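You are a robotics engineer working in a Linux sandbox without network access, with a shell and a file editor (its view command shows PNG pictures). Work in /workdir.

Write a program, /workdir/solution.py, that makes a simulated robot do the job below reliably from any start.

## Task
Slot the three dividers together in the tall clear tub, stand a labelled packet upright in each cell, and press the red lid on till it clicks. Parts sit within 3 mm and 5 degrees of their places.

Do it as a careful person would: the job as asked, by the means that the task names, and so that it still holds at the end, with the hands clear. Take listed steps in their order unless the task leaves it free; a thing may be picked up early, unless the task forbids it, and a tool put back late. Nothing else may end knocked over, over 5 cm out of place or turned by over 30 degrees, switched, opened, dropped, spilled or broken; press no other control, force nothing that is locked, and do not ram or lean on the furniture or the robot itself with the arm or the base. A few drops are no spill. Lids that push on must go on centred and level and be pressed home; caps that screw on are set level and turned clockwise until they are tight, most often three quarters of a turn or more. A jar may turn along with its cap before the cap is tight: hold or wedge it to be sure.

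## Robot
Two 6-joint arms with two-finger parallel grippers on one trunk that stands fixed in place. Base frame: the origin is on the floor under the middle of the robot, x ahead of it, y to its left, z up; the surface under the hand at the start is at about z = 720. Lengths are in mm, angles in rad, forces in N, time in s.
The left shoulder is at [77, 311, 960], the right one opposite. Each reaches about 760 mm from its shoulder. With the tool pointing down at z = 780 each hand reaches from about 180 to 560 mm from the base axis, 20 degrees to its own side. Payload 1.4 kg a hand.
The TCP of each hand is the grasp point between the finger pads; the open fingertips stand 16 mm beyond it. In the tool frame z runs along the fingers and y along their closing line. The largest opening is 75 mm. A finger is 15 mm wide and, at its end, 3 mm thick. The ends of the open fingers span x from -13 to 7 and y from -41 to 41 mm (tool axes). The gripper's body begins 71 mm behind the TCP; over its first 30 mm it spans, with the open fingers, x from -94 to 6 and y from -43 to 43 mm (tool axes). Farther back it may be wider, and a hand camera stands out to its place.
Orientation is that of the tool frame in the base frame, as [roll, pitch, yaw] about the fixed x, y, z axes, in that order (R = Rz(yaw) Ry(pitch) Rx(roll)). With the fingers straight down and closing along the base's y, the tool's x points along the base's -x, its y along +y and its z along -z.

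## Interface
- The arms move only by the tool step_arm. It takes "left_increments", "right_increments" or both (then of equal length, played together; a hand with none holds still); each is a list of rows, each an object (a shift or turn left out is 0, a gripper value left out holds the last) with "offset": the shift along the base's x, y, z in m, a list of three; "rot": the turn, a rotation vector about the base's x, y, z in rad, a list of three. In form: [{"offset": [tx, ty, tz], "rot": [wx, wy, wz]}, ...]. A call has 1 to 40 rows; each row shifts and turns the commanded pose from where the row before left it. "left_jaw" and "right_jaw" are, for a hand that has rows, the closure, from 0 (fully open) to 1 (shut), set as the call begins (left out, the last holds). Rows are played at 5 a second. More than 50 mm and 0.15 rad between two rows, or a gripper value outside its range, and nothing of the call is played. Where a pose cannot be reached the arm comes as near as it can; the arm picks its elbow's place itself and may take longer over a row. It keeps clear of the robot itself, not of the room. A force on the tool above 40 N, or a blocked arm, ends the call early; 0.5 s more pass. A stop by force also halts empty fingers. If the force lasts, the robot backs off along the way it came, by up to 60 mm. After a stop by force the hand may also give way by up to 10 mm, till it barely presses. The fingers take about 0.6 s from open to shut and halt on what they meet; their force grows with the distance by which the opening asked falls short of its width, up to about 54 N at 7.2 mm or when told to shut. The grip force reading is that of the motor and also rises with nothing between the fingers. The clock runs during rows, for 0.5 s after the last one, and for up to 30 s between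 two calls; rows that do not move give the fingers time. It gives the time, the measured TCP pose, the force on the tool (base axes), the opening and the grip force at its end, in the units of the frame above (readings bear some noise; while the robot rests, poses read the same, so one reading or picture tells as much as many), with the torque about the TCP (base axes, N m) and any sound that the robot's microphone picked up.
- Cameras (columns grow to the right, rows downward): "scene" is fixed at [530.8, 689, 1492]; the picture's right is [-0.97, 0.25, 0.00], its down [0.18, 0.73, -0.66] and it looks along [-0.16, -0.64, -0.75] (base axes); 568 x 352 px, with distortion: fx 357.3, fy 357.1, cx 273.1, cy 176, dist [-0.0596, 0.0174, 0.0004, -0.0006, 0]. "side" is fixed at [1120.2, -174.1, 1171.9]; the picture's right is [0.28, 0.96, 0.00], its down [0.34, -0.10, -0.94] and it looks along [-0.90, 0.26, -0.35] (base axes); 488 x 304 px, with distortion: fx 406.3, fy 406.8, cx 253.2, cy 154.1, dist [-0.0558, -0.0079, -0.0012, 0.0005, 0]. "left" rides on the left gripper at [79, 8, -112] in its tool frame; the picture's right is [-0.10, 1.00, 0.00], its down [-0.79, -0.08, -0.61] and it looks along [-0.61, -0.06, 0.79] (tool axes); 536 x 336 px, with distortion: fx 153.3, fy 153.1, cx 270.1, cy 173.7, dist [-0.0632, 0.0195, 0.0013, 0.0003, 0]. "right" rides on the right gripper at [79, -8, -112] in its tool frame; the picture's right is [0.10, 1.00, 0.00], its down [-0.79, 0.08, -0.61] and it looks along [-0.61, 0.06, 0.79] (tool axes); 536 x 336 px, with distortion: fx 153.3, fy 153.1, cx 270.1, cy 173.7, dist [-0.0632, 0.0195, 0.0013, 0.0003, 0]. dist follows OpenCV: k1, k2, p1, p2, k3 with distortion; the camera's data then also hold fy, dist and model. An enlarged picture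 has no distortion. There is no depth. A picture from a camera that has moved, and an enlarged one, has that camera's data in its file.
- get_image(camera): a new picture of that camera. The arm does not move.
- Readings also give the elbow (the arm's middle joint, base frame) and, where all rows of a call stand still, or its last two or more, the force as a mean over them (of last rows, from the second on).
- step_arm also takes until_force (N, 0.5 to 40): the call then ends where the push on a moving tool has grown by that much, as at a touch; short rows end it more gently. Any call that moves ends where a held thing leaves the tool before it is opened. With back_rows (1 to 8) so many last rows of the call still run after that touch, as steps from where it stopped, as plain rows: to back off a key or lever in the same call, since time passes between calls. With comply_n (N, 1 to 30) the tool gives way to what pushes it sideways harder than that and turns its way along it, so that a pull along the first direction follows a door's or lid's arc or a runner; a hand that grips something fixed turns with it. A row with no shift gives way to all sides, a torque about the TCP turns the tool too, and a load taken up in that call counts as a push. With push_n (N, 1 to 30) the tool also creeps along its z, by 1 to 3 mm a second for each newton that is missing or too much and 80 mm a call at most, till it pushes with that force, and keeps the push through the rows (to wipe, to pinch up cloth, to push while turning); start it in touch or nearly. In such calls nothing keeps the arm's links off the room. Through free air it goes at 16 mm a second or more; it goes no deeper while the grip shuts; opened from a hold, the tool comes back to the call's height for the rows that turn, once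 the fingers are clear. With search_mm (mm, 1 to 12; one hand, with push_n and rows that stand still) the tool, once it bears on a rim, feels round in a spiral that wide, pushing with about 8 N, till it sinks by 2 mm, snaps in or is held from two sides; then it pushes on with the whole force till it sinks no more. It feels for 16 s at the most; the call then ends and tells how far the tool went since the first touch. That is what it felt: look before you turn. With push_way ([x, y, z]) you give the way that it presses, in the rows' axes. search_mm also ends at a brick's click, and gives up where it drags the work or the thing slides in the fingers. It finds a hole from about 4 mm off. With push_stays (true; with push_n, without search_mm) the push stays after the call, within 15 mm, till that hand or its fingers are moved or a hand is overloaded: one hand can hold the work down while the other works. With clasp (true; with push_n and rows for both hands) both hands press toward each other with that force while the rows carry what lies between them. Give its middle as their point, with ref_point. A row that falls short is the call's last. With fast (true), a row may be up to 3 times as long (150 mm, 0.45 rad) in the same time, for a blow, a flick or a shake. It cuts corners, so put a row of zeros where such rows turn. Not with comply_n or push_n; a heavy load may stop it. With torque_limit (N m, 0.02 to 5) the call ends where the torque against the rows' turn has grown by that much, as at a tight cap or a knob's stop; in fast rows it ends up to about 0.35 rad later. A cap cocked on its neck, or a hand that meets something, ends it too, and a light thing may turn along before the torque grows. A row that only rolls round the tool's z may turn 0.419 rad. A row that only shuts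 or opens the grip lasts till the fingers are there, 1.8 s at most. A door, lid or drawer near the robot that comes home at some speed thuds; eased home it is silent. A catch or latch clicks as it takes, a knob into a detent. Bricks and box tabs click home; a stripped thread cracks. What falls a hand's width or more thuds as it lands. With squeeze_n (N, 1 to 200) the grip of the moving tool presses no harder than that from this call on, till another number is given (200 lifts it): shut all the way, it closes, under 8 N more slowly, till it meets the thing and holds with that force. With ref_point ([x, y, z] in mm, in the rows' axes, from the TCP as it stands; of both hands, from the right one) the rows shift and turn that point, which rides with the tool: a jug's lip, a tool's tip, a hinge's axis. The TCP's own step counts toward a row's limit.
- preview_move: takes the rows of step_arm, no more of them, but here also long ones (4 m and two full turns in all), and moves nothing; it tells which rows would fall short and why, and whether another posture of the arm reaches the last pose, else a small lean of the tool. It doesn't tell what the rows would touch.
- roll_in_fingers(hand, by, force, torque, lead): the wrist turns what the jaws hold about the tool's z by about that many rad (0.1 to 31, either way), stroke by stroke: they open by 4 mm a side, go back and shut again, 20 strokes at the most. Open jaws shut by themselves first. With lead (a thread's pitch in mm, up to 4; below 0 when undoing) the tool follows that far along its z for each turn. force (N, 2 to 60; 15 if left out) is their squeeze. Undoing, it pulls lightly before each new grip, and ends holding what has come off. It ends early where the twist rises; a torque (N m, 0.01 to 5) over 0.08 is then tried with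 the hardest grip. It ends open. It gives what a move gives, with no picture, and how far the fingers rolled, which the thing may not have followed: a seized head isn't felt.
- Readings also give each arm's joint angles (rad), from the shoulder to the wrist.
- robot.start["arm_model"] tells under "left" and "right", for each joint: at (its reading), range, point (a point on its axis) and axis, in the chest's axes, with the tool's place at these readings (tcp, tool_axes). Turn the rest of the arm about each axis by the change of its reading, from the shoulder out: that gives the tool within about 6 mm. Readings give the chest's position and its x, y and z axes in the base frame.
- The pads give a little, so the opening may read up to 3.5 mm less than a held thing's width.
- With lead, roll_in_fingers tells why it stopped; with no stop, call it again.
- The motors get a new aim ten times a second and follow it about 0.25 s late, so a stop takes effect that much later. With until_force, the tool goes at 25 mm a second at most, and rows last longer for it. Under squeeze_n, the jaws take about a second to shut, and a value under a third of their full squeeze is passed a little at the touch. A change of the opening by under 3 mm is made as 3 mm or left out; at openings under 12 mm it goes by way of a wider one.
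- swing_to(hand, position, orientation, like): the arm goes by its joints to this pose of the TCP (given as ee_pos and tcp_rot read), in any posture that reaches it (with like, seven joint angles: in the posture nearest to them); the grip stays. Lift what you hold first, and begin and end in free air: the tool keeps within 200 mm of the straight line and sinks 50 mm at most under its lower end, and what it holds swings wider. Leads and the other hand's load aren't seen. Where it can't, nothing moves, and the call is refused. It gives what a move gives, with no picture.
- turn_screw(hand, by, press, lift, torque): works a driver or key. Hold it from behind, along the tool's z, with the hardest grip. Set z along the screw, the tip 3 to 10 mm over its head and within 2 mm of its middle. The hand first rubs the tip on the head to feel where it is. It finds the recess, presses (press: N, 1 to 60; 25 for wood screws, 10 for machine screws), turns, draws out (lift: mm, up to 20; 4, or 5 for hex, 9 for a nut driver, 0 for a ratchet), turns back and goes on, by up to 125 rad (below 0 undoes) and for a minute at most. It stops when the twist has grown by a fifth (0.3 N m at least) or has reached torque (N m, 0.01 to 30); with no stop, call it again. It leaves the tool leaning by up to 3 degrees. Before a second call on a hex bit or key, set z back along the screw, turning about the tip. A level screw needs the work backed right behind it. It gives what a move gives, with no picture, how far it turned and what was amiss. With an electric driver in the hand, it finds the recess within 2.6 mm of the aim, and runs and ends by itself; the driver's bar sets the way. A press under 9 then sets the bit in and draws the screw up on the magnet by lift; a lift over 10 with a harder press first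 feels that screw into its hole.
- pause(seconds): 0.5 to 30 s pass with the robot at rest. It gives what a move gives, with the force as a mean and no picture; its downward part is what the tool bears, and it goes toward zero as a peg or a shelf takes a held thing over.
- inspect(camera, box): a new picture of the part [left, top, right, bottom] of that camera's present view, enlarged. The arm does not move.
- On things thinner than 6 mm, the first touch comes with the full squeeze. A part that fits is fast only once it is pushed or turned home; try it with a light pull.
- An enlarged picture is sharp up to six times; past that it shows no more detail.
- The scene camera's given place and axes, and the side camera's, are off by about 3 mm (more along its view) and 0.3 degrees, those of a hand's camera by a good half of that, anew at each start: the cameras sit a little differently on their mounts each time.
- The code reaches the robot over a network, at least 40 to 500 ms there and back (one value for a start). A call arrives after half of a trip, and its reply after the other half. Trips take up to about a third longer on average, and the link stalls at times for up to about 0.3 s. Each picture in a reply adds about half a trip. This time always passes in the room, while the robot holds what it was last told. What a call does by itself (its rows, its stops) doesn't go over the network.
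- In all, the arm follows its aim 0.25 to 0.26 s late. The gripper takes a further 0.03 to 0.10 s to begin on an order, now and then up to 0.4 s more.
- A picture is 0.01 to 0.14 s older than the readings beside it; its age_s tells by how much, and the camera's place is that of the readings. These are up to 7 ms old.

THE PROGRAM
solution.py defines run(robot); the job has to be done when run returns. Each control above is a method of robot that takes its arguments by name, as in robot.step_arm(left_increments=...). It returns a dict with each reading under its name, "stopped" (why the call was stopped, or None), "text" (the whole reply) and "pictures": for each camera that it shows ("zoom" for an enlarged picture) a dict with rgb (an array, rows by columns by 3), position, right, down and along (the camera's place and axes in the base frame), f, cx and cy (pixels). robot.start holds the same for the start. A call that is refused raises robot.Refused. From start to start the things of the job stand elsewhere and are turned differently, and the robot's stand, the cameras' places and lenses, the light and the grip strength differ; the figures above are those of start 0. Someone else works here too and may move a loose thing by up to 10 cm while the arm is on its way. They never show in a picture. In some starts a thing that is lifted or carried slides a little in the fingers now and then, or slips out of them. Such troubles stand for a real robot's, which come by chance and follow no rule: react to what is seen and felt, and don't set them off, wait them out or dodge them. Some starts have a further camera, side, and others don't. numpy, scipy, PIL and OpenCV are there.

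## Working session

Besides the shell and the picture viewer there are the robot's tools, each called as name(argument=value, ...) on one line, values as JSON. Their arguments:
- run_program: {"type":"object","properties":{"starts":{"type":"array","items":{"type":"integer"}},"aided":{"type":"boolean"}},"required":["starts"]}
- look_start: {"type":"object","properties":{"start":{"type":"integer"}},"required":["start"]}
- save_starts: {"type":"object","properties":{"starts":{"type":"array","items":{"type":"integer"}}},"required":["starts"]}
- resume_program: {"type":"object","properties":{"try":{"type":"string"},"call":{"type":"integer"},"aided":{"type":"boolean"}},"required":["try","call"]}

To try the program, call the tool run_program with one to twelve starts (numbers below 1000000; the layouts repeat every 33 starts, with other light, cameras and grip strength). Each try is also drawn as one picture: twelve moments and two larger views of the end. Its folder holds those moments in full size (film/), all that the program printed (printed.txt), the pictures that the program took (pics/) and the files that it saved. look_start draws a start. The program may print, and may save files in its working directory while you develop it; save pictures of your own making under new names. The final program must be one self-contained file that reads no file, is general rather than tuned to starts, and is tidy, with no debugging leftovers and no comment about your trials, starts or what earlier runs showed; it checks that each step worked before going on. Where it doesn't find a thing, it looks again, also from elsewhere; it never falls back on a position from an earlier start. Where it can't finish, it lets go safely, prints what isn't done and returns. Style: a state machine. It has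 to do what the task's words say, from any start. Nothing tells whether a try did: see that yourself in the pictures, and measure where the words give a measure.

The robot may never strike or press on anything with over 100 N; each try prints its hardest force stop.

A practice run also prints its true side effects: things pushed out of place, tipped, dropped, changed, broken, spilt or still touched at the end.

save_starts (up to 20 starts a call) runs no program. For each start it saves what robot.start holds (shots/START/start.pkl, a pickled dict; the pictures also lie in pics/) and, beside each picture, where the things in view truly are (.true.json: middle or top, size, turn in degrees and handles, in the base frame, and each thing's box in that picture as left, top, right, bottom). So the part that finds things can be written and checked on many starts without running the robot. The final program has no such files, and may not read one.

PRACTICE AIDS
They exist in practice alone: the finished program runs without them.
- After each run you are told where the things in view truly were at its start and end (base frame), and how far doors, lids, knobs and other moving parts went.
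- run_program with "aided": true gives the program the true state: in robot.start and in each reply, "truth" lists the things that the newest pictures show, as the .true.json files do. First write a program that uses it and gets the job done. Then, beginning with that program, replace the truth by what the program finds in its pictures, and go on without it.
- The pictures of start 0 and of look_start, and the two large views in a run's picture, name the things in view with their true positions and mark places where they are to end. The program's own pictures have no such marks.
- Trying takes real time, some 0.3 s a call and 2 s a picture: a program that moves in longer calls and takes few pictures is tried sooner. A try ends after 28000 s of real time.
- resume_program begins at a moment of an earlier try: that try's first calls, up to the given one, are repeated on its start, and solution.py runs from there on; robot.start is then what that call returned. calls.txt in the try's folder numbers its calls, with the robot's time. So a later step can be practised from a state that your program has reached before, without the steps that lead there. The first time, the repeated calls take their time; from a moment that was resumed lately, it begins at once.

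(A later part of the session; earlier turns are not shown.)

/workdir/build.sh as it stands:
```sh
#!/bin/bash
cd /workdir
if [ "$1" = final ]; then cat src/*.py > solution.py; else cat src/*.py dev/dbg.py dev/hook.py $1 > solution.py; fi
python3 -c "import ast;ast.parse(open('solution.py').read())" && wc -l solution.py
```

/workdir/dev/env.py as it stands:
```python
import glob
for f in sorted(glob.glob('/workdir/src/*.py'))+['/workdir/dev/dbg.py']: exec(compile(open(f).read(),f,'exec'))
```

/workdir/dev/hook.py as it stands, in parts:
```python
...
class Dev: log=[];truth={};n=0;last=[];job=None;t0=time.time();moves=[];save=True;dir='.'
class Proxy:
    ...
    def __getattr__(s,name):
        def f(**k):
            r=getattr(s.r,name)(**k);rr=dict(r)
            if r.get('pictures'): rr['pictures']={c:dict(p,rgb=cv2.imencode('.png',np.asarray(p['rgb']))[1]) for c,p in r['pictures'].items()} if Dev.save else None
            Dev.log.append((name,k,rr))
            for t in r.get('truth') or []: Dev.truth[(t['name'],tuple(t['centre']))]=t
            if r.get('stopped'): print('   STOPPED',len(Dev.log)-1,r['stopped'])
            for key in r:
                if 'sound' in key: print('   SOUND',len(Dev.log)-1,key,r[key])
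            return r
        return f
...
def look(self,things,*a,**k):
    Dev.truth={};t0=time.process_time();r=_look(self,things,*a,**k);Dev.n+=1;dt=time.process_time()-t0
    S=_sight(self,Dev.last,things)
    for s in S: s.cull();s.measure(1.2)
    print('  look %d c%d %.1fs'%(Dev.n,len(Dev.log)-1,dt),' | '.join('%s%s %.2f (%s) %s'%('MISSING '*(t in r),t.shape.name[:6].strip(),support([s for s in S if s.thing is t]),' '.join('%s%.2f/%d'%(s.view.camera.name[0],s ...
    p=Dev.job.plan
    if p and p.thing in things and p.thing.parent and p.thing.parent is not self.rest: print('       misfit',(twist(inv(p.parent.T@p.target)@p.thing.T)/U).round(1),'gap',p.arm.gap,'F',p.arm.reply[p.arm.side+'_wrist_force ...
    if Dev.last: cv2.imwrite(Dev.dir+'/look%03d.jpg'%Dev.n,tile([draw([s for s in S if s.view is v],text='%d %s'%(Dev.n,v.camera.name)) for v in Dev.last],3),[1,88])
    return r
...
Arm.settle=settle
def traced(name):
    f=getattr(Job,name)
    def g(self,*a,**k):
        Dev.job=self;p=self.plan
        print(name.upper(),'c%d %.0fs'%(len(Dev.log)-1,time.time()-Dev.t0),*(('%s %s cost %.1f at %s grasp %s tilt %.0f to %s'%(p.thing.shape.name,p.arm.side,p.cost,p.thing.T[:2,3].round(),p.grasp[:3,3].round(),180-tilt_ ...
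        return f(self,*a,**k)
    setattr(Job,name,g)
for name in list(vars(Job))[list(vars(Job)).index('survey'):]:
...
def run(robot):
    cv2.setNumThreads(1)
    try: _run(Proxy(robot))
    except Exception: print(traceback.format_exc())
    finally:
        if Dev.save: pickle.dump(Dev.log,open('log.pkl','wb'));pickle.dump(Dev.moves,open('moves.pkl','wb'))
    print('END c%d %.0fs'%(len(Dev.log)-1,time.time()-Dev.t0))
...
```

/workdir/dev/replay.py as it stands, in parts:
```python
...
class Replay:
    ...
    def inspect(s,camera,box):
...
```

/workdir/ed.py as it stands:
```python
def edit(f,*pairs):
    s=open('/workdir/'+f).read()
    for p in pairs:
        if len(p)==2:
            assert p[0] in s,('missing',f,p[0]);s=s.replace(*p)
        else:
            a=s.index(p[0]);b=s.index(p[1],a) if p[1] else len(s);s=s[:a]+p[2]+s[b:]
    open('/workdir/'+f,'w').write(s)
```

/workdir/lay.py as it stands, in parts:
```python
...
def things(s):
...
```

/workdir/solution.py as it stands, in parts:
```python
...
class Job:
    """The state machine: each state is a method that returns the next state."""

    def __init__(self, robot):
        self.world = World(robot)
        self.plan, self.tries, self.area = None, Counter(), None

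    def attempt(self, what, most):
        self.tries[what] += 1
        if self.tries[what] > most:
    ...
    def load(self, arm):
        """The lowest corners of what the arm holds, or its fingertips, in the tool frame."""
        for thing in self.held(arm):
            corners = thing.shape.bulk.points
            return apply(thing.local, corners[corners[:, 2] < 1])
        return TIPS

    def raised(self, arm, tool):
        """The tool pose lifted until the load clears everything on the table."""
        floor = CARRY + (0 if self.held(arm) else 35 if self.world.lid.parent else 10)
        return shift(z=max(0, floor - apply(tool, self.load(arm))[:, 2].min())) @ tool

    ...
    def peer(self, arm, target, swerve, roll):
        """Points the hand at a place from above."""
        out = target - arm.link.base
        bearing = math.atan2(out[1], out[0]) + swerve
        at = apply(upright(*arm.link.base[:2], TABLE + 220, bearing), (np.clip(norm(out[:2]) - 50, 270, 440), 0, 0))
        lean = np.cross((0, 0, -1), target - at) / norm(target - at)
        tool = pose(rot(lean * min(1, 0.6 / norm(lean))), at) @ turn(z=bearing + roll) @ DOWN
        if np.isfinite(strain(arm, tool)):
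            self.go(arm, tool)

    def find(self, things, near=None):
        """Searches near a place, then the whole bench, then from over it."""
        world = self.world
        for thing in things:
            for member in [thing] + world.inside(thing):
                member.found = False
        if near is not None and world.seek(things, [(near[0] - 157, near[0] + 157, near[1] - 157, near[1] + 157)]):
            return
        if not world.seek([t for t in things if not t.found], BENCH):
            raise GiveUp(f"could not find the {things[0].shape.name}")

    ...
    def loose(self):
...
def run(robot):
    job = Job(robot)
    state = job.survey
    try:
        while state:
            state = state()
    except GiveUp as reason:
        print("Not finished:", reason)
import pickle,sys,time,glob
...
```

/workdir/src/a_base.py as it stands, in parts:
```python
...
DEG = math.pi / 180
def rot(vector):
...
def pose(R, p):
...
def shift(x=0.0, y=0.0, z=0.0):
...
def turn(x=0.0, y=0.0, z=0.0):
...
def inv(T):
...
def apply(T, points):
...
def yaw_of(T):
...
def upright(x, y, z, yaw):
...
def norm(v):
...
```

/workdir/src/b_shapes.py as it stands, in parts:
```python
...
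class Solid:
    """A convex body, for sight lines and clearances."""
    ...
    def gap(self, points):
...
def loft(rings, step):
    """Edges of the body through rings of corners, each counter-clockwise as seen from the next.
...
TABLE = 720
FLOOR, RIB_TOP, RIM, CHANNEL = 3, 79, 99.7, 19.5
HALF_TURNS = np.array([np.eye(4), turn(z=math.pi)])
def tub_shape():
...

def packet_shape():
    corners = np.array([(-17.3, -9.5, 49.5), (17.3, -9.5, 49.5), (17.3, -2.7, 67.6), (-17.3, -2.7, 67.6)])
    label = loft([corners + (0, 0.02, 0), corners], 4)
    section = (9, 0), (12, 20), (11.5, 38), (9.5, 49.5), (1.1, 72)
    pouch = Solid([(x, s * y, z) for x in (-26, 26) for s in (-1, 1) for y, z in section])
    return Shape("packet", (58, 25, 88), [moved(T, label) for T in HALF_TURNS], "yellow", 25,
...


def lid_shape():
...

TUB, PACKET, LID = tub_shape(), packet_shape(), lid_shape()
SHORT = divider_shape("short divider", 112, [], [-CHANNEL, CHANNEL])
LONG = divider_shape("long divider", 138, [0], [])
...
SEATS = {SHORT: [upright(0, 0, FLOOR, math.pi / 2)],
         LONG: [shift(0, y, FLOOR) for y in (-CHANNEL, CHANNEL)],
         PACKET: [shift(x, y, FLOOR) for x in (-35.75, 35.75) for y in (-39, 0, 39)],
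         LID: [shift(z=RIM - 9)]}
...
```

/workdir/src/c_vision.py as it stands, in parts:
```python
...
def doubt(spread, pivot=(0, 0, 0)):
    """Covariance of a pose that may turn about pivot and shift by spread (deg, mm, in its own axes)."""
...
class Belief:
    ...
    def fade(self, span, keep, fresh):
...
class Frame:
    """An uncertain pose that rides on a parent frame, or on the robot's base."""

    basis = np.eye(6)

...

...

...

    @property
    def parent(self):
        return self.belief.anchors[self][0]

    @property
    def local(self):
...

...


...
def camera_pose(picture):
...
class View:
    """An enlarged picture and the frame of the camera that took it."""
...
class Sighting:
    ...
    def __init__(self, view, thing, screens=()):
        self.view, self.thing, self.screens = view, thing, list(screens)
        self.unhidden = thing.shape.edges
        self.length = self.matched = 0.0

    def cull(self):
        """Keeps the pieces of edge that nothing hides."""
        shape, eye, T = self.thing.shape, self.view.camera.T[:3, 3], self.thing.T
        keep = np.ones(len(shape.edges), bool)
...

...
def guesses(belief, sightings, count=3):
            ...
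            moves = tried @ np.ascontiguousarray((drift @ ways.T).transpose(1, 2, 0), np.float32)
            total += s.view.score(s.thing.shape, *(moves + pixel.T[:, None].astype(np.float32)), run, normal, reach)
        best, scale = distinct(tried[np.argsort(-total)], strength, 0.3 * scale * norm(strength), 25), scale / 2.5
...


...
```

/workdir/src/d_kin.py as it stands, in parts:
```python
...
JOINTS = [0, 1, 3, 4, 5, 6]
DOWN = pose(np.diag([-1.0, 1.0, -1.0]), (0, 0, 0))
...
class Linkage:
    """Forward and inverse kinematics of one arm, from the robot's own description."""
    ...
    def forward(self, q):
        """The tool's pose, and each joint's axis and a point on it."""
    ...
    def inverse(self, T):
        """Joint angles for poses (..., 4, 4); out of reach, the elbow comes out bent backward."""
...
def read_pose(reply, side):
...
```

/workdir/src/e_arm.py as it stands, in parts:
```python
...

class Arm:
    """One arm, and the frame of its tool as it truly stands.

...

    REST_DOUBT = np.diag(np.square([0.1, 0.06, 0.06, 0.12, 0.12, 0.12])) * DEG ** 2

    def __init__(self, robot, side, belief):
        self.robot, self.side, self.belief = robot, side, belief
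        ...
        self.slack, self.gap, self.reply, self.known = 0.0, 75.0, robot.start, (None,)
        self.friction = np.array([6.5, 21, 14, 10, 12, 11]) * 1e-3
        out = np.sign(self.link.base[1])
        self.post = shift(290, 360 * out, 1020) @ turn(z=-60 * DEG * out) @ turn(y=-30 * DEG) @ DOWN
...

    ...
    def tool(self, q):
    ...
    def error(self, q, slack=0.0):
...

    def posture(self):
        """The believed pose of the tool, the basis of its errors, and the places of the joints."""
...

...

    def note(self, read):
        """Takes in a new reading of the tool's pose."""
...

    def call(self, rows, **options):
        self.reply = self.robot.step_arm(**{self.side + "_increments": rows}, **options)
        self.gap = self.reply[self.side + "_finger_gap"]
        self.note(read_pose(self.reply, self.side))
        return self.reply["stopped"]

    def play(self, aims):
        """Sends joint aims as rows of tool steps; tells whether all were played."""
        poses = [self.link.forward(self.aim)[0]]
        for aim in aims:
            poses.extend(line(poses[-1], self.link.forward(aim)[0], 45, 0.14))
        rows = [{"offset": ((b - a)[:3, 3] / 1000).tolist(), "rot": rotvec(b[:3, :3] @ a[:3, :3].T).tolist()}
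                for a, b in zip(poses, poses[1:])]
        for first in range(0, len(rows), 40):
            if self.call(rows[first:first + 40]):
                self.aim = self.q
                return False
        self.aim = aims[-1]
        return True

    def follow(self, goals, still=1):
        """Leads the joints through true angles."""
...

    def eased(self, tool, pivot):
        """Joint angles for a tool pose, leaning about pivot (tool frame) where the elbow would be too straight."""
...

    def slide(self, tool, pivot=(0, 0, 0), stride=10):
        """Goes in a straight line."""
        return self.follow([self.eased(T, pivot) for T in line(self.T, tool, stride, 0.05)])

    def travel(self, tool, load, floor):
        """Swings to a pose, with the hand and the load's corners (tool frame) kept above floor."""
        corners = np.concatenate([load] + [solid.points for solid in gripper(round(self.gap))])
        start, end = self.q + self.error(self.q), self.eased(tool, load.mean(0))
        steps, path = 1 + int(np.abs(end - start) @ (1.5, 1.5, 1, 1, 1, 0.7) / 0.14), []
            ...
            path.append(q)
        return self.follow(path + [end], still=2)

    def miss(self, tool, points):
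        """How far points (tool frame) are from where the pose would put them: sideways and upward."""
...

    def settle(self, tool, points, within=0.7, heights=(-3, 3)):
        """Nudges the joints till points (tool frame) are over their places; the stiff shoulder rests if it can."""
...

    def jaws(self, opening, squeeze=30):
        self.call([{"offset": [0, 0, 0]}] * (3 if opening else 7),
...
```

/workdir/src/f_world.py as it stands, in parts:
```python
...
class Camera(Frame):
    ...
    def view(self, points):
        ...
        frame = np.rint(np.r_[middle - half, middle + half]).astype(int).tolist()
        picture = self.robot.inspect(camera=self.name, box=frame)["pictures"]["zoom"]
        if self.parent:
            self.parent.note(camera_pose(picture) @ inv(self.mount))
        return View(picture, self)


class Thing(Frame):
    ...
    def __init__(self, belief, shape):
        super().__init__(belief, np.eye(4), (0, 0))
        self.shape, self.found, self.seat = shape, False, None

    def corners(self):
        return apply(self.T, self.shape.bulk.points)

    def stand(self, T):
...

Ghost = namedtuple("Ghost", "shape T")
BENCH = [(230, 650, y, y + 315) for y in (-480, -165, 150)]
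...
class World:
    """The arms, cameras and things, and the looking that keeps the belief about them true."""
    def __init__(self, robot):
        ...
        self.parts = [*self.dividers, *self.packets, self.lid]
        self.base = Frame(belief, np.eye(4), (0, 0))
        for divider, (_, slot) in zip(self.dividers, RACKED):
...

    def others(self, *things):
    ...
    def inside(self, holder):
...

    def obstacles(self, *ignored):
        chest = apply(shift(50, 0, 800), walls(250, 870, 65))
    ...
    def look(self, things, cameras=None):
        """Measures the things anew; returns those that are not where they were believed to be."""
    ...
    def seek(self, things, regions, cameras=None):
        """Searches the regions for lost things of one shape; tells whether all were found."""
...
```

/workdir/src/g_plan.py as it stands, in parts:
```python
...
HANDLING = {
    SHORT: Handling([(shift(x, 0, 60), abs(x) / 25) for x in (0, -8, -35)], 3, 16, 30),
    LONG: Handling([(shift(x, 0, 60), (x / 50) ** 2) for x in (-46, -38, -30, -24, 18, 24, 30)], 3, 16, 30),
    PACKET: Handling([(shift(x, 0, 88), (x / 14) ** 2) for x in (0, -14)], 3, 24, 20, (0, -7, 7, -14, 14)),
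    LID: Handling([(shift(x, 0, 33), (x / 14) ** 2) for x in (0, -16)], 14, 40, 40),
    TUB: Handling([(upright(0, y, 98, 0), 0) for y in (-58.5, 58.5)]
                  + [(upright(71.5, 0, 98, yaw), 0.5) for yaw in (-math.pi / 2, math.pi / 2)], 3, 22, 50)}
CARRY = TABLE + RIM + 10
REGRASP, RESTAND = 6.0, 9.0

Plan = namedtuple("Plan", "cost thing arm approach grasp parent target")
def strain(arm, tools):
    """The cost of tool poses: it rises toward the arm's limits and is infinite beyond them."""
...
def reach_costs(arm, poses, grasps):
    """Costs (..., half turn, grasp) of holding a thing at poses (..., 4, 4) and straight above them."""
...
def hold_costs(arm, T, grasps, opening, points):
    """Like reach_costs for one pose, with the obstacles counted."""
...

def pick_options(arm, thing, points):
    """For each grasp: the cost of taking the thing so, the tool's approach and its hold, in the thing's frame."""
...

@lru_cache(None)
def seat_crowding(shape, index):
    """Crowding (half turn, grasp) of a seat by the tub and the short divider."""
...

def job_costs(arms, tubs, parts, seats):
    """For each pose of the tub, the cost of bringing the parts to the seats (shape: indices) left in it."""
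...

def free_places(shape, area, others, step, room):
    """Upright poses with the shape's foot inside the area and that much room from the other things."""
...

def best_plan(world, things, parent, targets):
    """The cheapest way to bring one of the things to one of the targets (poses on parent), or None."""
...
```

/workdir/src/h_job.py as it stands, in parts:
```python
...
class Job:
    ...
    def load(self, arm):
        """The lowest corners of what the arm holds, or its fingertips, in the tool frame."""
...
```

```bash
cd /workdir && cat > t5.py <<'E'
exec(open('dev/env.py').read())
for run in sys.argv[1:]:
  d=glob.glob('runs/%s*/'%run)[0]
  M=pickle.load(open(d+'moves.pkl','rb'));L=pickle.load(open(d+'log.pkl','rb'));S=L[0][2]
  for h in 'right','left':
    link=Linkage(S['arm_model'][h],np.round(S['chest position']));X=[];Y=[]
    for side,q0,aims,q,F,Tq,c in M:
        if side!=h: continue
        r=L[c][2];F=np.array(r.get(h+'_mean force',F))
        T,ax,pt=link.forward(q);tau=ax@Tq+np.cross(ax,T[:3,3]-pt)@F/1000
        X.append(aims[-1]-q);Y.append(tau)
    X=np.array(X);Y=np.array(Y)
    print(run,h,len(X),'straight',link.straight)
    for i in range(6):
        k,b=np.polyfit(X[:,i],Y[:,i],1);print('  ',i,'k %.1f b %.2f  centre %.1f res %.2f'%(k,b,-b/k*1e3,np.std(Y[:,i]-k*X[:,i]-b)))
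E
python3 t5.py 011; sed -n 1,3p runs/011_start2/calls.txt | cut -c1-200; python3 - <<'E'
import pickle
L=pickle.load(open('/workdir/runs/011_start2/log.pkl','rb'))
print(L[100][2]['text']);print(L[100][2].keys());print(L[-1][2]['truth'][:3])
E
```

```text
011 right 111 straight 0.24021147709519575
   0 k -33.9 b -0.03  centre -0.8 res 0.21
   1 k -28.7 b 0.33  centre 11.3 res 0.93
   2 k -74.8 b -0.11  centre -1.4 res 0.71
   3 k 26.9 b 0.33  centre -12.3 res 0.81
   4 k -1.0 b -0.02  centre -20.9 res 0.10
   5 k -3.9 b 0.02  centre 4.2 res 0.13
011 left 34 straight 0.24033173704677702
   0 k -34.7 b 0.05  centre 1.3 res 0.37
   1 k -19.4 b 0.08  centre 4.0 res 1.15
   2 k -91.4 b 0.27  centre 2.9 res 0.67
   3 k 31.2 b 0.38  centre -12.2 res 1.04
   4 k -0.6 b 0.03  centre 42.0 res 0.10
   5 k -2.2 b -0.01  centre -4.7 res 0.14
1 1.2 s step_arm
2 8.1 s step_arm
3 9.4 s step_arm
clock: 161.5
left_ee_pos: [289.3, 353.1, 1016.4]
left_tcp_rot: [-3.075, 0.484, 2.11]
left_wrist_force: [2.0, -0.1, 0.2]
left_ft_torque: [0.1, 0.0, 0.04]
left_finger_gap: 74.9
left_grasp_force: 0.1
left_joint angles: [-0.394, -0.122, 0.0, 1.791, 1.471, 1.084, -1.443]
left_elbow: [48.9, 294.9, 1221.9]
right_ee_pos: [428.9, -91.7, 781.4]
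right_tcp_rot: [3.103, 0.402, 3.126]
right_wrist_force: [2.1, -0.9, 5.6]
right_ft_torque: [-0.08, 0.31, -0.01]
right_finger_gap: 2.3
right_grasp_force: 27.7
right_joint angles: [0.531, 0.62, 0.0, 1.85, 0.305, 1.744, 0.508]
right_elbow: [209.2, -212.0, 1175.0]
right joints allow a turn about the tool's z of: [1.571, -2.618]
chest position: [0.0, -0.2, 959.8]
chest axes: [[1.0, 0.0, 0.0001], [0.0, 1.0, 0.0], [-0.0001, 0.0, 1.0]]
dict_keys(['stopped', 'text', 'clock', 'left_ee_pos', 'left_tcp_rot', 'left_wrist_force', 'left_ft_torque', 'left_finger_gap', 'left_grasp_force', 'left_joint angles', 'left_elbow', 'right_ee_pos', 'right_tcp_rot', 'right_wrist_force', 'right_ft_torque', 'right_finger_gap', 'right_grasp_force', 'right_joint angles', 'right_elbow', "right joints allow a turn about the tool's z of", 'chest position', 'chest axes', 'truth', 'pictures'])
[{'name': 'tall clear tub', 'centre': [430.0, -90.0, 770.0], 'size': [146.0, 120.0, 100.0], 'yaw': -88.0, 'tilt': 0, 'foot_top_z': [720.0, 820.0]}, {'name': 'short divider', 'centre': [430.0, -90.0, 756.0], 'size': [112.0, 3.0, 64.0], 'yaw': 2.0, 'tilt': 0, 'foot_top_z': [724.0, 788.0]}, {'name': 'long divider', 'centre': [410.0, -90.0, 756.0], 'size': [138.0, 3.0, 64.0], 'yaw': -88.0, 'tilt': 0, 'foot_top_z': [724.0, 788.0]}]
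```

```bash
cd /workdir && cp -r src old/src_011 && python3 - <<'E'
from ed import edit
edit('src/b_shapes.py',
("FLOOR, RIB_TOP, RIM, CHANNEL = 3, 79","FLOOR, RIB_TOP, RIM, CHANNEL = 4.3, 79"),
("def packet_shape():","def packet_shape(fullness):"),
("    label = loft([corners + (0, 0.02, 0), corners], 4)","    label = loft(np.array([corners + (0, 0.02, 0), corners]) * (1, fullness, 1), 4)"),
("TUB, PACKET, LID = tub_shape(), packet_shape(), lid_shape()","TUB, PACKET, PINCHED_PACKET, LID = tub_shape(), packet_shape(1), packet_shape(0.9), lid_shape()"))
edit('src/c_vision.py',
("        self.unhidden = thing.shape.edges\n","        self.shape, self.unhidden = thing.form, thing.form.edges\n"),
("self.thing.shape","self.shape"),("s.thing.shape","s.shape"))
edit('src/f_world.py',
("""        picture = self.robot.inspect(camera=self.name, box=frame)["pictures"]["zoom"]
        if self.parent:
            self.parent.note(camera_pose(picture) @ inv(self.mount))
        return View(picture, self)""","""        return View(self.robot.inspect(camera=self.name, box=frame)["pictures"]["zoom"], self)"""),
("    def corners(self):","""    @property
    def form(self):
        return PINCHED_PACKET if self.shape is PACKET and isinstance(self.parent, Arm) else self.shape

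    def corners(self):"""),
('"shape T")','"form T")'))
edit('src/e_arm.py',
("    def __init__(self, robot, side","""    LEADS = np.array([[-7.5, -17, -21, -10, -10, -10], [7.5, 24, 6, 9, 10, 10]]) * 1e-3

    def __init__(self, robot, side"""),
("* DEG ** 2\n\n    LEADS","* DEG ** 2\n    LEADS"),
("        self.friction = np.array([6.5, 21, 14, 10, 12, 11]) * 1e-3\n","        self.leads, self.adrift = self.LEADS.copy(), False\n"),
("    def note(self, read)","    def play(self",'''    def call(self, rows, **options):
        """Plays rows and takes in the readings; returns why the call was stopped, if it was."""
        self.reply = reply = self.robot.step_arm(**{self.side + "_increments": rows}, **options)
        q = (self.link.inverse(read_pose(reply, self.side)) + np.array(reply[self.side + "_joint angles"])[JOINTS]) / 2
        keep = math.exp(-norm(q - self.q) / 0.5)
        self.belief.fade(self.rest, keep, (1 - keep ** 2) * self.REST_DOUBT)
        self.leads += (1 - keep) * (self.LEADS - self.leads) / 2
        self.slack, self.q = float(np.clip(self.slack + (q - self.q)[0] / 0.0035, -1, 1)), q
        self.gap = reply[self.side + "_finger_gap"]
        if reply["stopped"] or "push_n" in options:
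            self.aim, self.adrift = q, True
        return reply["stopped"]

'''),
("""                self.aim = self.q
                return False""","                return False"),
("    def follow(self","    def eased(",'''    def follow(self, goals, learn=0.0):
        """Leads the joints through true angles; in free air it may learn from what they miss the last by."""
        ways = np.diff([self.angles(), *goals], axis=0)
        ways = np.sign(ways) * (np.abs(ways) * len(goals) > 0.001)
        readings = np.array([goal - self.error(goal, way[0] or self.slack) for goal, way in zip(goals, ways)])
        leads = ((1 - ways) * self.leads[0] + (1 + ways) * self.leads[1]) / 2
        aims = [self.q + leads[0], *(readings + leads)]
        if not self.play(aims + aims[-1:] * 2):
            return False
        short = readings[-1] - self.q
        if self.adrift:
            self.aim, self.adrift = self.aim - short, False
        else:
            self.leads += learn * short.clip(-0.01, 0.01) * (0.75 * np.abs(ways[-1]) + np.outer((-0.25, 0.25), ways[-1]))
        return True

'''),
("    def posture(self):",'''    def angles(self):
        return self.q + self.error(self.q, self.slack)

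    def posture(self):'''),
("self.q + self.error(self.q), self.eased(tool, load.mean(0))","self.angles(), self.eased(tool, load.mean(0))"),
("self.follow(path + [end], still=2)","self.follow(path + [end], learn=0.3)"),
("    def settle(self","    def jaws(",'''    def settle(self, tool, points, within=1.0, leeway=4.0):
        """Nudges as few joints as will bring points (tool frame) over their places, at about their height."""
        pivot = np.mean(points, 0)
        goal = self.eased(tool, pivot)
        for _ in range(5):
            aside, above = self.miss(self.tool(goal), points)
            if aside < within and abs(above) < leeway:
                break
            T, axes, centres = self.link.forward(self.angles())
            J = np.c_[70 * axes, np.cross(axes, apply(T, pivot) - centres) * (1, 1, within / leeway)].T
            wanted = J @ (goal - self.angles())
            steps = np.linalg.pinv(J * np.array(list(product((0, 1), repeat=6)))[1:, None]) @ wanted
            scatter = (np.abs(steps) > 1e-9) * (0.0012 + 0.1 * np.abs(steps)) * norm(J.T)
            self.follow([self.angles() + steps[np.hypot(norm(steps @ J.T - wanted), norm(scatter)).argmin()]], learn=0.6)

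'''))
edit('src/g_plan.py',("3, 24, 20, (0, -7","3, 24, 12, (0, -7"))
E
python3 - <<'E'
import pickle
L=pickle.load(open('/workdir/runs/011_start2/log.pkl','rb'))
print(L[101][0],L[101][2].keys(),L[101][2]['text'])
E
```

```text
inspect dict_keys(['stopped', 'text', '3.40 times; it has an f, cx and cy of its own', 'truth', 'pictures']) 3.40 times; it has an f, cx and cy of its own
```

```bash
cd /workdir && cat > t6.py <<'E'
exec(open('dev/env.py').read())
from lay import things
JOB=('yellow label packet','red tub lid','short divider','long divider','tall clear tub','divider rest')
def foot(t,n=9): return apply(upright(*t['centre'][:2],725,t.get('yaw',0)*DEG),[(x*t['size'][0],y*t['size'][1],0) for x in np.linspace(-.5,.5,n) for y in np.linspace(-.5,.5,n)])
for st in range(33):
    T=[t for t in things(st) if 'size' in t]
    pts=np.concatenate([foot(t,2) for t in T if t['name'] in JOB]);area=Solid([(x+a,y+b,z) for x,y,_ in pts for z in(0,1800) for a in(-10,10) for b in(-10,10)])
    o=[]
    for t in T:
        if t['name'] in JOB or t['foot_top_z'][1]<721: continue
        f=foot(t);g=area.gap(f)
        if g.min()<15: o.append('%s in %.0f x%.0f h%.0f'%(t['name'][:12],-g.min(),f[g<15,0].min(),t['foot_top_z'][1]-720))
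    print(st,'minx %.0f'%pts[:,0].min(),o)
E
python3 t6.py
```

```text
0 minx 330 []
1 minx 234 ['flour scoop in 22 x514 h33']
2 minx 281 ['flour scoop in 47 x564 h33']
3 minx 265 []
4 minx 332 []
5 minx 338 []
6 minx 369 []
7 minx 285 ['flour scoop in -13 x564 h33']
8 minx 335 []
9 minx 344 []
10 minx 277 []
11 minx 283 []
12 minx 378 []
13 minx 326 []
14 minx 369 []
15 minx 279 []
16 minx 343 []
17 minx 345 []
18 minx 289 ['flour scoop in -9 x564 h33']
19 minx 343 ['flour scoop in -12 x614 h33']
20 minx 287 ['flour scoop in 13 x564 h33']
21 minx 245 ['flour scoop in 18 x514 h33']
22 minx 285 ['flour scoop in 9 x564 h33']
23 minx 364 []
24 minx 261 ['flour scoop in 14 x564 h33']
25 minx 329 []
26 minx 339 []
27 minx 382 []
28 minx 281 []
29 minx 281 []
30 minx 379 []
31 minx 326 []
32 minx 285 []
```

```bash
cd /workdir && python3 - <<'E'
from ed import edit
edit('src/e_arm.py',
("class Arm:",'''class Stopped(Exception):
    """A move ended early."""


class Arm:'''),
('''"""Plays rows and takes in the readings; returns why the call was stopped, if it was."""''','''"""Plays rows and takes in the readings."""'''),
('''        return reply["stopped"]
''','''        if reply["stopped"]:
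            raise Stopped(self)
'''),
('''tool steps; tells whether all were played."""''','''tool steps."""'''),
('''            if self.call(rows[first:first + 40]):
                return False
        self.aim = aims[-1]
        return True''','''            self.call(rows[first:first + 40])
        self.aim = aims[-1]'''),
('''        if not self.play(aims + aims[-1:] * 2):
            return False
''','''        self.play(aims + aims[-1:] * 2)
'''),
('''ways[-1]))
        return True''','ways[-1]))'),
("return self.follow(","self.follow("))
edit('src/g_plan.py',
("def pick_options(arm","@lru_cache",'''def opening_for(thing):
    way = HANDLING[thing.shape]
    return way.width + NARROW if thing.parent and thing.T[2, 3] < TABLE + 10 else way.opening


def pick_options(arm, thing, points):
    """For each grasp: the cost of taking the thing so, the tool's approach and its hold, in the thing's frame."""
    way, top = HANDLING[thing.shape], shift(z=thing.shape.height - 8)
    leaning = np.array([top @ turn(x=lean * DEG) @ inv(top) @ way.grasps for lean in way.leans])
    costs = np.array([hold_costs(arm, thing.T, grasps, opening_for(thing), points) + abs(lean) / 3
                      for grasps, lean in zip(leaning, way.leans)])
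    each = np.arange(len(way.grasps))
    lean, half = np.divmod(costs.reshape(-1, len(each)).argmin(0), 2)
    return costs[lean, half, each] + way.costs, HALF_TURNS[half] @ leaning[lean, each], HALF_TURNS[half] @ way.grasps


'''),
("CARRY = TABLE + RIM + 10\n","CARRY, NARROW = TABLE + RIM + 10, 9\n"),
("def job_costs(","def free_places(",'''def seat_costs(arms, tubs, shape, index):
    """Costs (tub pose, arm, grasp) of holding a part in a seat."""
    return np.stack([(reach_costs(arm, tubs @ SEATS[shape][index], HANDLING[shape].grasps)
                      + seat_crowding(shape, index)).min(1) for arm in arms], 1)


def pairings(world, tubs, shape):
    """Costs (tub pose, free seat, loose part) of seating the parts in one go, and of doing it as best may be."""
    take = np.array([[pick_options(arm, part, world.obstacles(part, world.tub))[0] for arm in world.arms]
                     for part in world.loose(shape)])
    put = np.stack([seat_costs(world.arms, tubs, shape, index) for index in world.free_seats(shape)], 1)
    direct = (put[:, :, None] + take).min((3, 4))
    twice = (put + HANDLING[shape].costs).min((2, 3))[:, :, None] + take.min((1, 2)) + REGRASP
    return direct, np.minimum(direct, twice if shape in (PACKET, LID) else 100).clip(None, 100)


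'''),
("def free_places(","def best_plan(",'''def free_places(world, thing, step, room):
    """Upright poses on the part of the table where the job's things stood, with that much room from the others."""
    (x0, y0, _), (x1, y1, _), shape = world.area.points.min(0), world.area.points.max(0), thing.shape
    poses = np.array([upright(x, y, TABLE, k * math.pi / 12)
                      for x, y, k in product(np.arange(x0, x1, step), np.arange(y0, y1, step), range(12))])
    foot = np.array(list(product(np.linspace(-0.5, 0.5, 7) * shape.length, np.linspace(-0.5, 0.5, 6) * shape.width, [5])))
    points = foot @ poses[:, :3, :3].transpose(0, 2, 1) + poses[:, None, :3, 3]
    free = world.area.gap(points).max(1) < 0
    for other in world.others(thing, *world.inside(thing)):
        free[free] = other.shape.bulk.gap(apply(inv(other.T), points[free])).min(1) > room
    return poses[free]


'''),
("def best_plan(",None,'''def best_plan(world, thing, parent, targets, extras=0.0):
    """The cheapest way to bring the thing to one of the targets (poses on parent, with extra costs), or None."""
    best, way, points = None, HANDLING[thing.shape], world.obstacles(thing)
    for arm in world.arms:
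        if not isinstance(thing.parent, Arm):
            take, approaches, holds = pick_options(arm, thing, points)
        elif thing.parent is arm:
            take, (approaches, holds) = np.zeros(1), [inv(thing.local)[None]] * 2
        else:
            continue
        for target, extra in zip(targets, np.broadcast_to(extras, len(targets))):
            costs = take + hold_costs(arm, parent.T @ target if parent else target, holds, way.width, points) + extra
            half, k = np.unravel_index(costs.argmin(), costs.shape)
            if costs[half, k] < (best.cost if best else np.inf):
                best = Plan(costs[half, k], thing, arm, approaches[k], holds[k], parent, target @ HALF_TURNS[half])
    return best


def plan_restanding(world):
    """A move of the tub, where that makes the rest of the job much easier."""
    tubs = np.concatenate([[world.tub.T], free_places(world, world.tub, 15, 10)])
    tubs = tubs[norm(tubs[:, :3, 3] - tubs[0, :3, 3]) < 200]
    totals = norm(tubs[:, :3, 3] - tubs[0, :3, 3]) / 100
    for shape in filter(world.loose, SEATS):
        totals += [costs[linear_sum_assignment(costs)].sum() for costs in pairings(world, tubs, shape)[1]]
    better = [k for k in np.argsort(totals)[:40] if totals[k] + RESTAND < totals[0]]
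    return best_plan(world, world.tub, None, tubs[better], totals[better])


def plan_staging(world, part, indices):
    """A move to a place on the table from where a new grip can bring the part to one of the seats."""
    way, places = HANDLING[part.shape], free_places(world, part, 25, 25)
    if not part.parent:
        places = np.concatenate([places, [upright(*part.T[:2, 3], TABLE, k * math.pi / 12) for k in range(12)]])
    put = np.min([seat_costs(world.arms, world.tub.T[None], part.shape, index)[0] for index in indices], 0)
    onward = np.min([(reach_costs(arm, places, way.grasps).min(1) + costs + way.costs).min(1)
                     for arm, costs in zip(world.arms, put)], 0)
    take = [0 if part.parent is arm else pick_options(arm, part, world.obstacles(part))[0] for arm in world.arms]
    there = np.min([(reach_costs(arm, places, way.grasps).min(1) + costs).min(1)
                    for arm, costs in zip(world.arms, take)], 0)
    likely = np.argsort(there + onward)[:12]
    return best_plan(world, part, None, places[likely], onward[likely])


def plan_seating(world, shape):
    """The next move for the parts of a shape, from the best sharing of the seats among them."""
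    (direct,), (costs,) = pairings(world, world.tub.T[None], shape)
    for i, k in sorted(zip(*linear_sum_assignment(costs)), key=lambda pair: costs[pair]):
        part, index = world.loose(shape)[k], world.free_seats(shape)[i]
        plans = [best_plan(world, part, world.tub, [SEATS[shape][index]])]
        if shape in (PACKET, LID) and (direct[i, k] > costs[i, k] or not plans[0]):
            plans.insert(0, plan_staging(world, part, [index]))
        if any(plans):
            return next(filter(None, plans))
    return None
'''))
edit('src/f_world.py',
("        self.base = Frame(belief, np.eye(4), (0, 0))","        self.base, self.area = Frame(belief, np.eye(4), (0, 0)), None"),
("    def obstacles(self",'''    def loose(self, shape):
        return [part for part in self.parts if part.shape is shape and part.seat is None]

    def free_seats(self, shape):
        return sorted(set(range(len(SEATS[shape]))) - {part.seat for part in self.parts if part.shape is shape})

    def obstacles(self'''))
E
cat > src/h_job.py <<'E'


# ---------------------------------------------------------------- the job

TIPS = np.array([(-8.0, 0, 16), (7, 0, 16)])
GATES = {SHORT: (106, 84), LONG: (106, 84), PACKET: (105, 74, 14), LID: (18,)}


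class GiveUp(Exception):
    """The job cannot be finished."""


class Upset(Exception):
    """Something is not as planned; carries the state that deals with it."""


class Job:
    """The state machine: each state is a method that returns the next state."""

    def __init__(self, robot):
        self.world = World(robot)
        self.plan, self.tries, self.weighed = None, Counter(), False

    def attempt(self, verb, thing, most):
        self.tries[verb, thing] += 1
        if self.tries[verb, thing] > most:
            raise GiveUp(f"could not {verb} the {thing.shape.name}")

    # ---- moving

    def load(self, arm):
        """The lowest corners of what the arm holds, or its fingertips, in the tool frame."""
        for thing in self.world.others():
            if thing.parent is arm:
                return apply(thing.local, thing.shape.bulk.points[np.argsort(thing.corners()[:, 2])[:4]])
        return TIPS

    def raised(self, arm, tool):
        """The tool pose lifted until the load clears everything on the table."""
        load = self.load(arm)
        floor = CARRY + (0 if load is not TIPS else 35 if self.world.lid.parent else 10)
        return shift(z=max(0, floor - apply(tool, load)[:, 2].min())) @ tool

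    def rise(self, arm):
        arm.slide(self.raised(arm, arm.T), self.load(arm).mean(0))

    def go(self, arm, tool):
        arm.travel(self.raised(arm, tool), self.load(arm), CARRY)

    def park(self, arm):
        if norm((arm.T - arm.post)[:3, 3]) > 40:
            arm.jaws(75)
            self.go(arm, arm.post)

    def peer(self, arm, target, swerve, roll):
        """Points the hand at a place from above."""
        out = target - arm.link.base
        bearing = math.atan2(out[1], out[0]) + swerve
        at = apply(upright(*arm.link.base[:2], TABLE + 220, bearing), (np.clip(norm(out[:2]) - 50, 270, 440), 0, 0))
        lean = np.cross((0, 0, -1), target - at) / norm(target - at)
        tool = pose(rot(lean * min(1, 0.6 / norm(lean))), at) @ turn(z=bearing + roll) @ DOWN
        if np.isfinite(strain(arm, tool)):
            self.go(arm, tool)

    def place(self):
        return self.plan.parent.T @ self.plan.target if self.plan.parent else self.plan.target

    def goal(self, height=0.0):
        """The tool pose that holds the thing that high over its place."""
        return shift(z=height) @ self.place() @ inv(self.plan.thing.local)

    # ---- looking

    def find(self, things, near=None):
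        """Searches near a place, then the whole bench."""
        world = self.world
        for thing in things:
            for member in [thing] + world.inside(thing):
                member.found = False
        if near is not None and world.seek(things, [(near[0] - 157, near[0] + 157, near[1] - 157, near[1] + 157)]):
            return
        if not world.seek([t for t in things if not t.found], BENCH):
            raise GiveUp(f"could not find the {things[0].shape.name}")

    def watch(self):
        """Makes sure that the thing is still held, and measures it and the tub that it goes to."""
        world, (_, thing, arm, _, _, parent, _) = self.world, self.plan
        if arm.gap < 0.8:
            raise Stopped(arm)
        if parent in world.look([thing, parent] if parent else [thing]):
            raise Upset(self.follow_tub)

    # ---- states

    def survey(self):
        world = self.world
        for arm in world.arms:
            self.park(arm)
        scene, kinds = world.cameras[0], ([world.rest], [world.lid], world.packets, [world.tub])
        for things in kinds[:3]:
            world.seek(things, BENCH, [scene])
        for camera in world.cameras[1:]:
            world.look(world.others(world.rest), [scene, camera])
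        for things in kinds:
            if not all(thing.found for thing in things):
                self.find([thing for thing in things if not thing.found])
        corners = np.concatenate([t.corners().clip(None, 490 if t.shape is PACKET else np.inf) for t in world.others()])
        world.area = Solid([(x + a, y + b, z) for x, y, _ in corners for a, b, z in product((-10, 10), (-10, 10), (0, CARRY))])
        return self.calibrate

    def calibrate(self):
        world = self.world
        for arm, camera in zip(world.arms, world.cameras[1:]):
            for swerve, roll in (0, 0), (0.25, 1.2), (-0.25, 0), (0.1, -1.2):
                self.peer(arm, apply(world.tub.T, (0, 0, 50)), swerve, roll)
                world.look([world.tub, *world.dividers], [world.cameras[0], camera])
            self.park(arm)
        return self.choose

    def choose(self):
        world = self.world
        shape = next(filter(world.loose, SEATS), None)
        if not shape:
            return self.press
        self.plan = (not self.weighed and plan_restanding(world)) or plan_seating(world, shape) or plan_restanding(world)
        self.weighed = True
        if not self.plan:
            raise GiveUp(f"could not reach to put the {shape.name} in its place")
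        return self.approach

    def approach(self):
        world, (_, thing, arm, approach, *_) = self.world, self.plan
        self.attempt("pick up", thing, 7)
        for other in world.arms:
            if other is not arm:
                self.park(other)
        arm.jaws(opening_for(thing))
        self.go(arm, thing.T @ approach)
        if world.look([thing]):
            self.find([thing.parent or thing], thing.T[:3, 3])
            return self.choose
        return self.grip

    def grip(self):
        world, (_, thing, arm, approach, grasp, *_) = self.world, self.plan
        way = HANDLING[thing.shape]
        arm.slide(shift(z=30) @ thing.T @ approach)
        if world.look([thing]):
            self.rise(arm)
            return self.approach
        arm.settle(shift(z=30) @ thing.T @ approach, TIPS, 1.5, 6)
        arm.slide(thing.T @ approach, stride=6)
        arm.settle(thing.T @ approach, TIPS, 1.3, 2.5)
        grasp = shift(*((inv(thing.T) @ arm.T - grasp)[:3, 3] * (1, 0, 1))) @ grasp
        arm.jaws(0, way.squeeze)
        if not 0.8 < arm.gap < way.width + 4:
            arm.jaws(opening_for(thing))
            self.rise(arm)
            return self.approach
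        thing.put(inv(grasp), doubt((0.4, 1, 0.4, 1, 0.3, 1), grasp[:3, 3]), arm)
        return self.lift

    def lift(self):
        self.rise(self.plan.arm)
        self.world.look([self.plan.thing])
        return self.carry

    def carry(self):
        self.go(self.plan.arm, self.goal())
        self.watch()
        return self.insert

    def insert(self):
        _, thing, arm, _, _, parent, _ = self.plan
        self.attempt("seat", thing, 6)
        for height in GATES[thing.shape] if parent else (25,):
            if arm.miss(self.goal(height), self.load(arm))[1] > 8:
                arm.slide(self.goal(height), self.load(arm).mean(0), 6)
            for _ in range(4):
                arm.settle(self.goal(height), self.load(arm), 1.0 if parent else 3.0)
                self.watch()
                if arm.miss(self.goal(height), self.load(arm))[0] < (1.6 if parent else 5):
                    break
        arm.slide(self.goal(-3), self.load(arm).mean(0), 6)
        self.watch()
        return self.release

    def release(self):
        world, (_, thing, arm, _, _, parent, target) = self.world, self.plan
        T = thing.T
        if parent:
            thing.put(inv(parent.T) @ T, doubt((2, 2)), parent)
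        else:
            thing.stand(upright(*T[:2, 3], TABLE, yaw_of(T)))
        arm.jaws(opening_for(thing))
        self.rise(arm)
        arm.jaws(75)
        return self.check

    def check(self):
        world, (_, thing, arm, _, _, parent, target) = self.world, self.plan
        world.look([thing, parent] if parent else [thing])
        if parent:
            thing.seat = int(np.argmin([norm((seat - target)[:3, 3]) for seat in SEATS[thing.shape]]))
        return self.choose

    def follow_tub(self):
        raise GiveUp("tub gone")

    def recover(self):
        raise GiveUp("stopped")

    def press(self):
        return None


def run(robot):
    job = Job(robot)
    state = job.survey
    try:
        while state:
            try:
                state = state()
            except Upset as upset:
                state = upset.args[0]
            except Stopped:
                state = job.recover
    except GiveUp as reason:
        print("Not finished:", reason)
E
python3 - <<'E'
import sys;sys.path.insert(0,'/workdir')
from ed import edit
edit('dev/hook.py',
("inv(p.parent.T@p.target)@p.thing.T","inv(Dev.job.place())@p.thing.T"),
("        return f(self,*a,**k)\n    setattr","        if Dev.save: Dev.states.append((len(Dev.log)-1,name,Dev.n,freeze(self)))\n        return f(self,*a,**k)\n    setattr"),
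("def traced(name):",'''import io
Dev.states=[];Dev.resume=None
def named(): return {k:v for k,v in globals().items() if isinstance(v,Shape) or (isinstance(v,type) and v.__module__==Job.__module__)}
def freeze(job):
    ids={id(v):k for k,v in named().items()};ids[id(job.world.arms[0].robot)]='robot'
    for c in job.world.cameras: ids[id(c.lens)]='lens '+c.name
    b=io.BytesIO();p=type('P',(pickle.Pickler,),{'persistent_id':lambda s,o:ids.get(id(o))})(b);p.dump(job.__dict__);return b.getvalue()
def thaw(data,robot,start):
    N=dict(named(),robot=robot,**{'lens '+c:p for c,p in start['pictures'].items()})
    return type('P',(pickle.Unpickler,),{'persistent_load':lambda s,k:N[k]})(io.BytesIO(data)).load()
def resume(folder,call,state=None):
    start,states=pickle.load(open('/workdir/runs/%s/states.pkl'%folder,'rb'));_,name,n,data=[s for s in states if s[0]==call][0]
    def init(self,robot): self.__dict__=thaw(data,robot,start);Dev.log[:]=[('start',{},start)]+[None]*call;Dev.n=n;Dev.job=self
    Job.__init__=init;Job.survey=lambda self:getattr(self,state or name)
def traced(name):'''),
("pickle.dump(Dev.moves,open('moves.pkl','wb'))","pickle.dump(Dev.moves,open('moves.pkl','wb'));pickle.dump((Dev.log[0][2],Dev.states),open('states.pkl','wb'))"),
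("            for key in r:\n                if 'sound' in key: print('   SOUND',len(Dev.log)-1,key,r[key])\n",
"            if name!='inspect':\n                for l in r['text'].split('\\n'):\n                    if not l.startswith(('left','right','chest','clock')): print('   TEXT',len(Dev.log)-1,l)\n"))
E
cd /workdir; ./build.sh
```

```text
1461 solution.py
```

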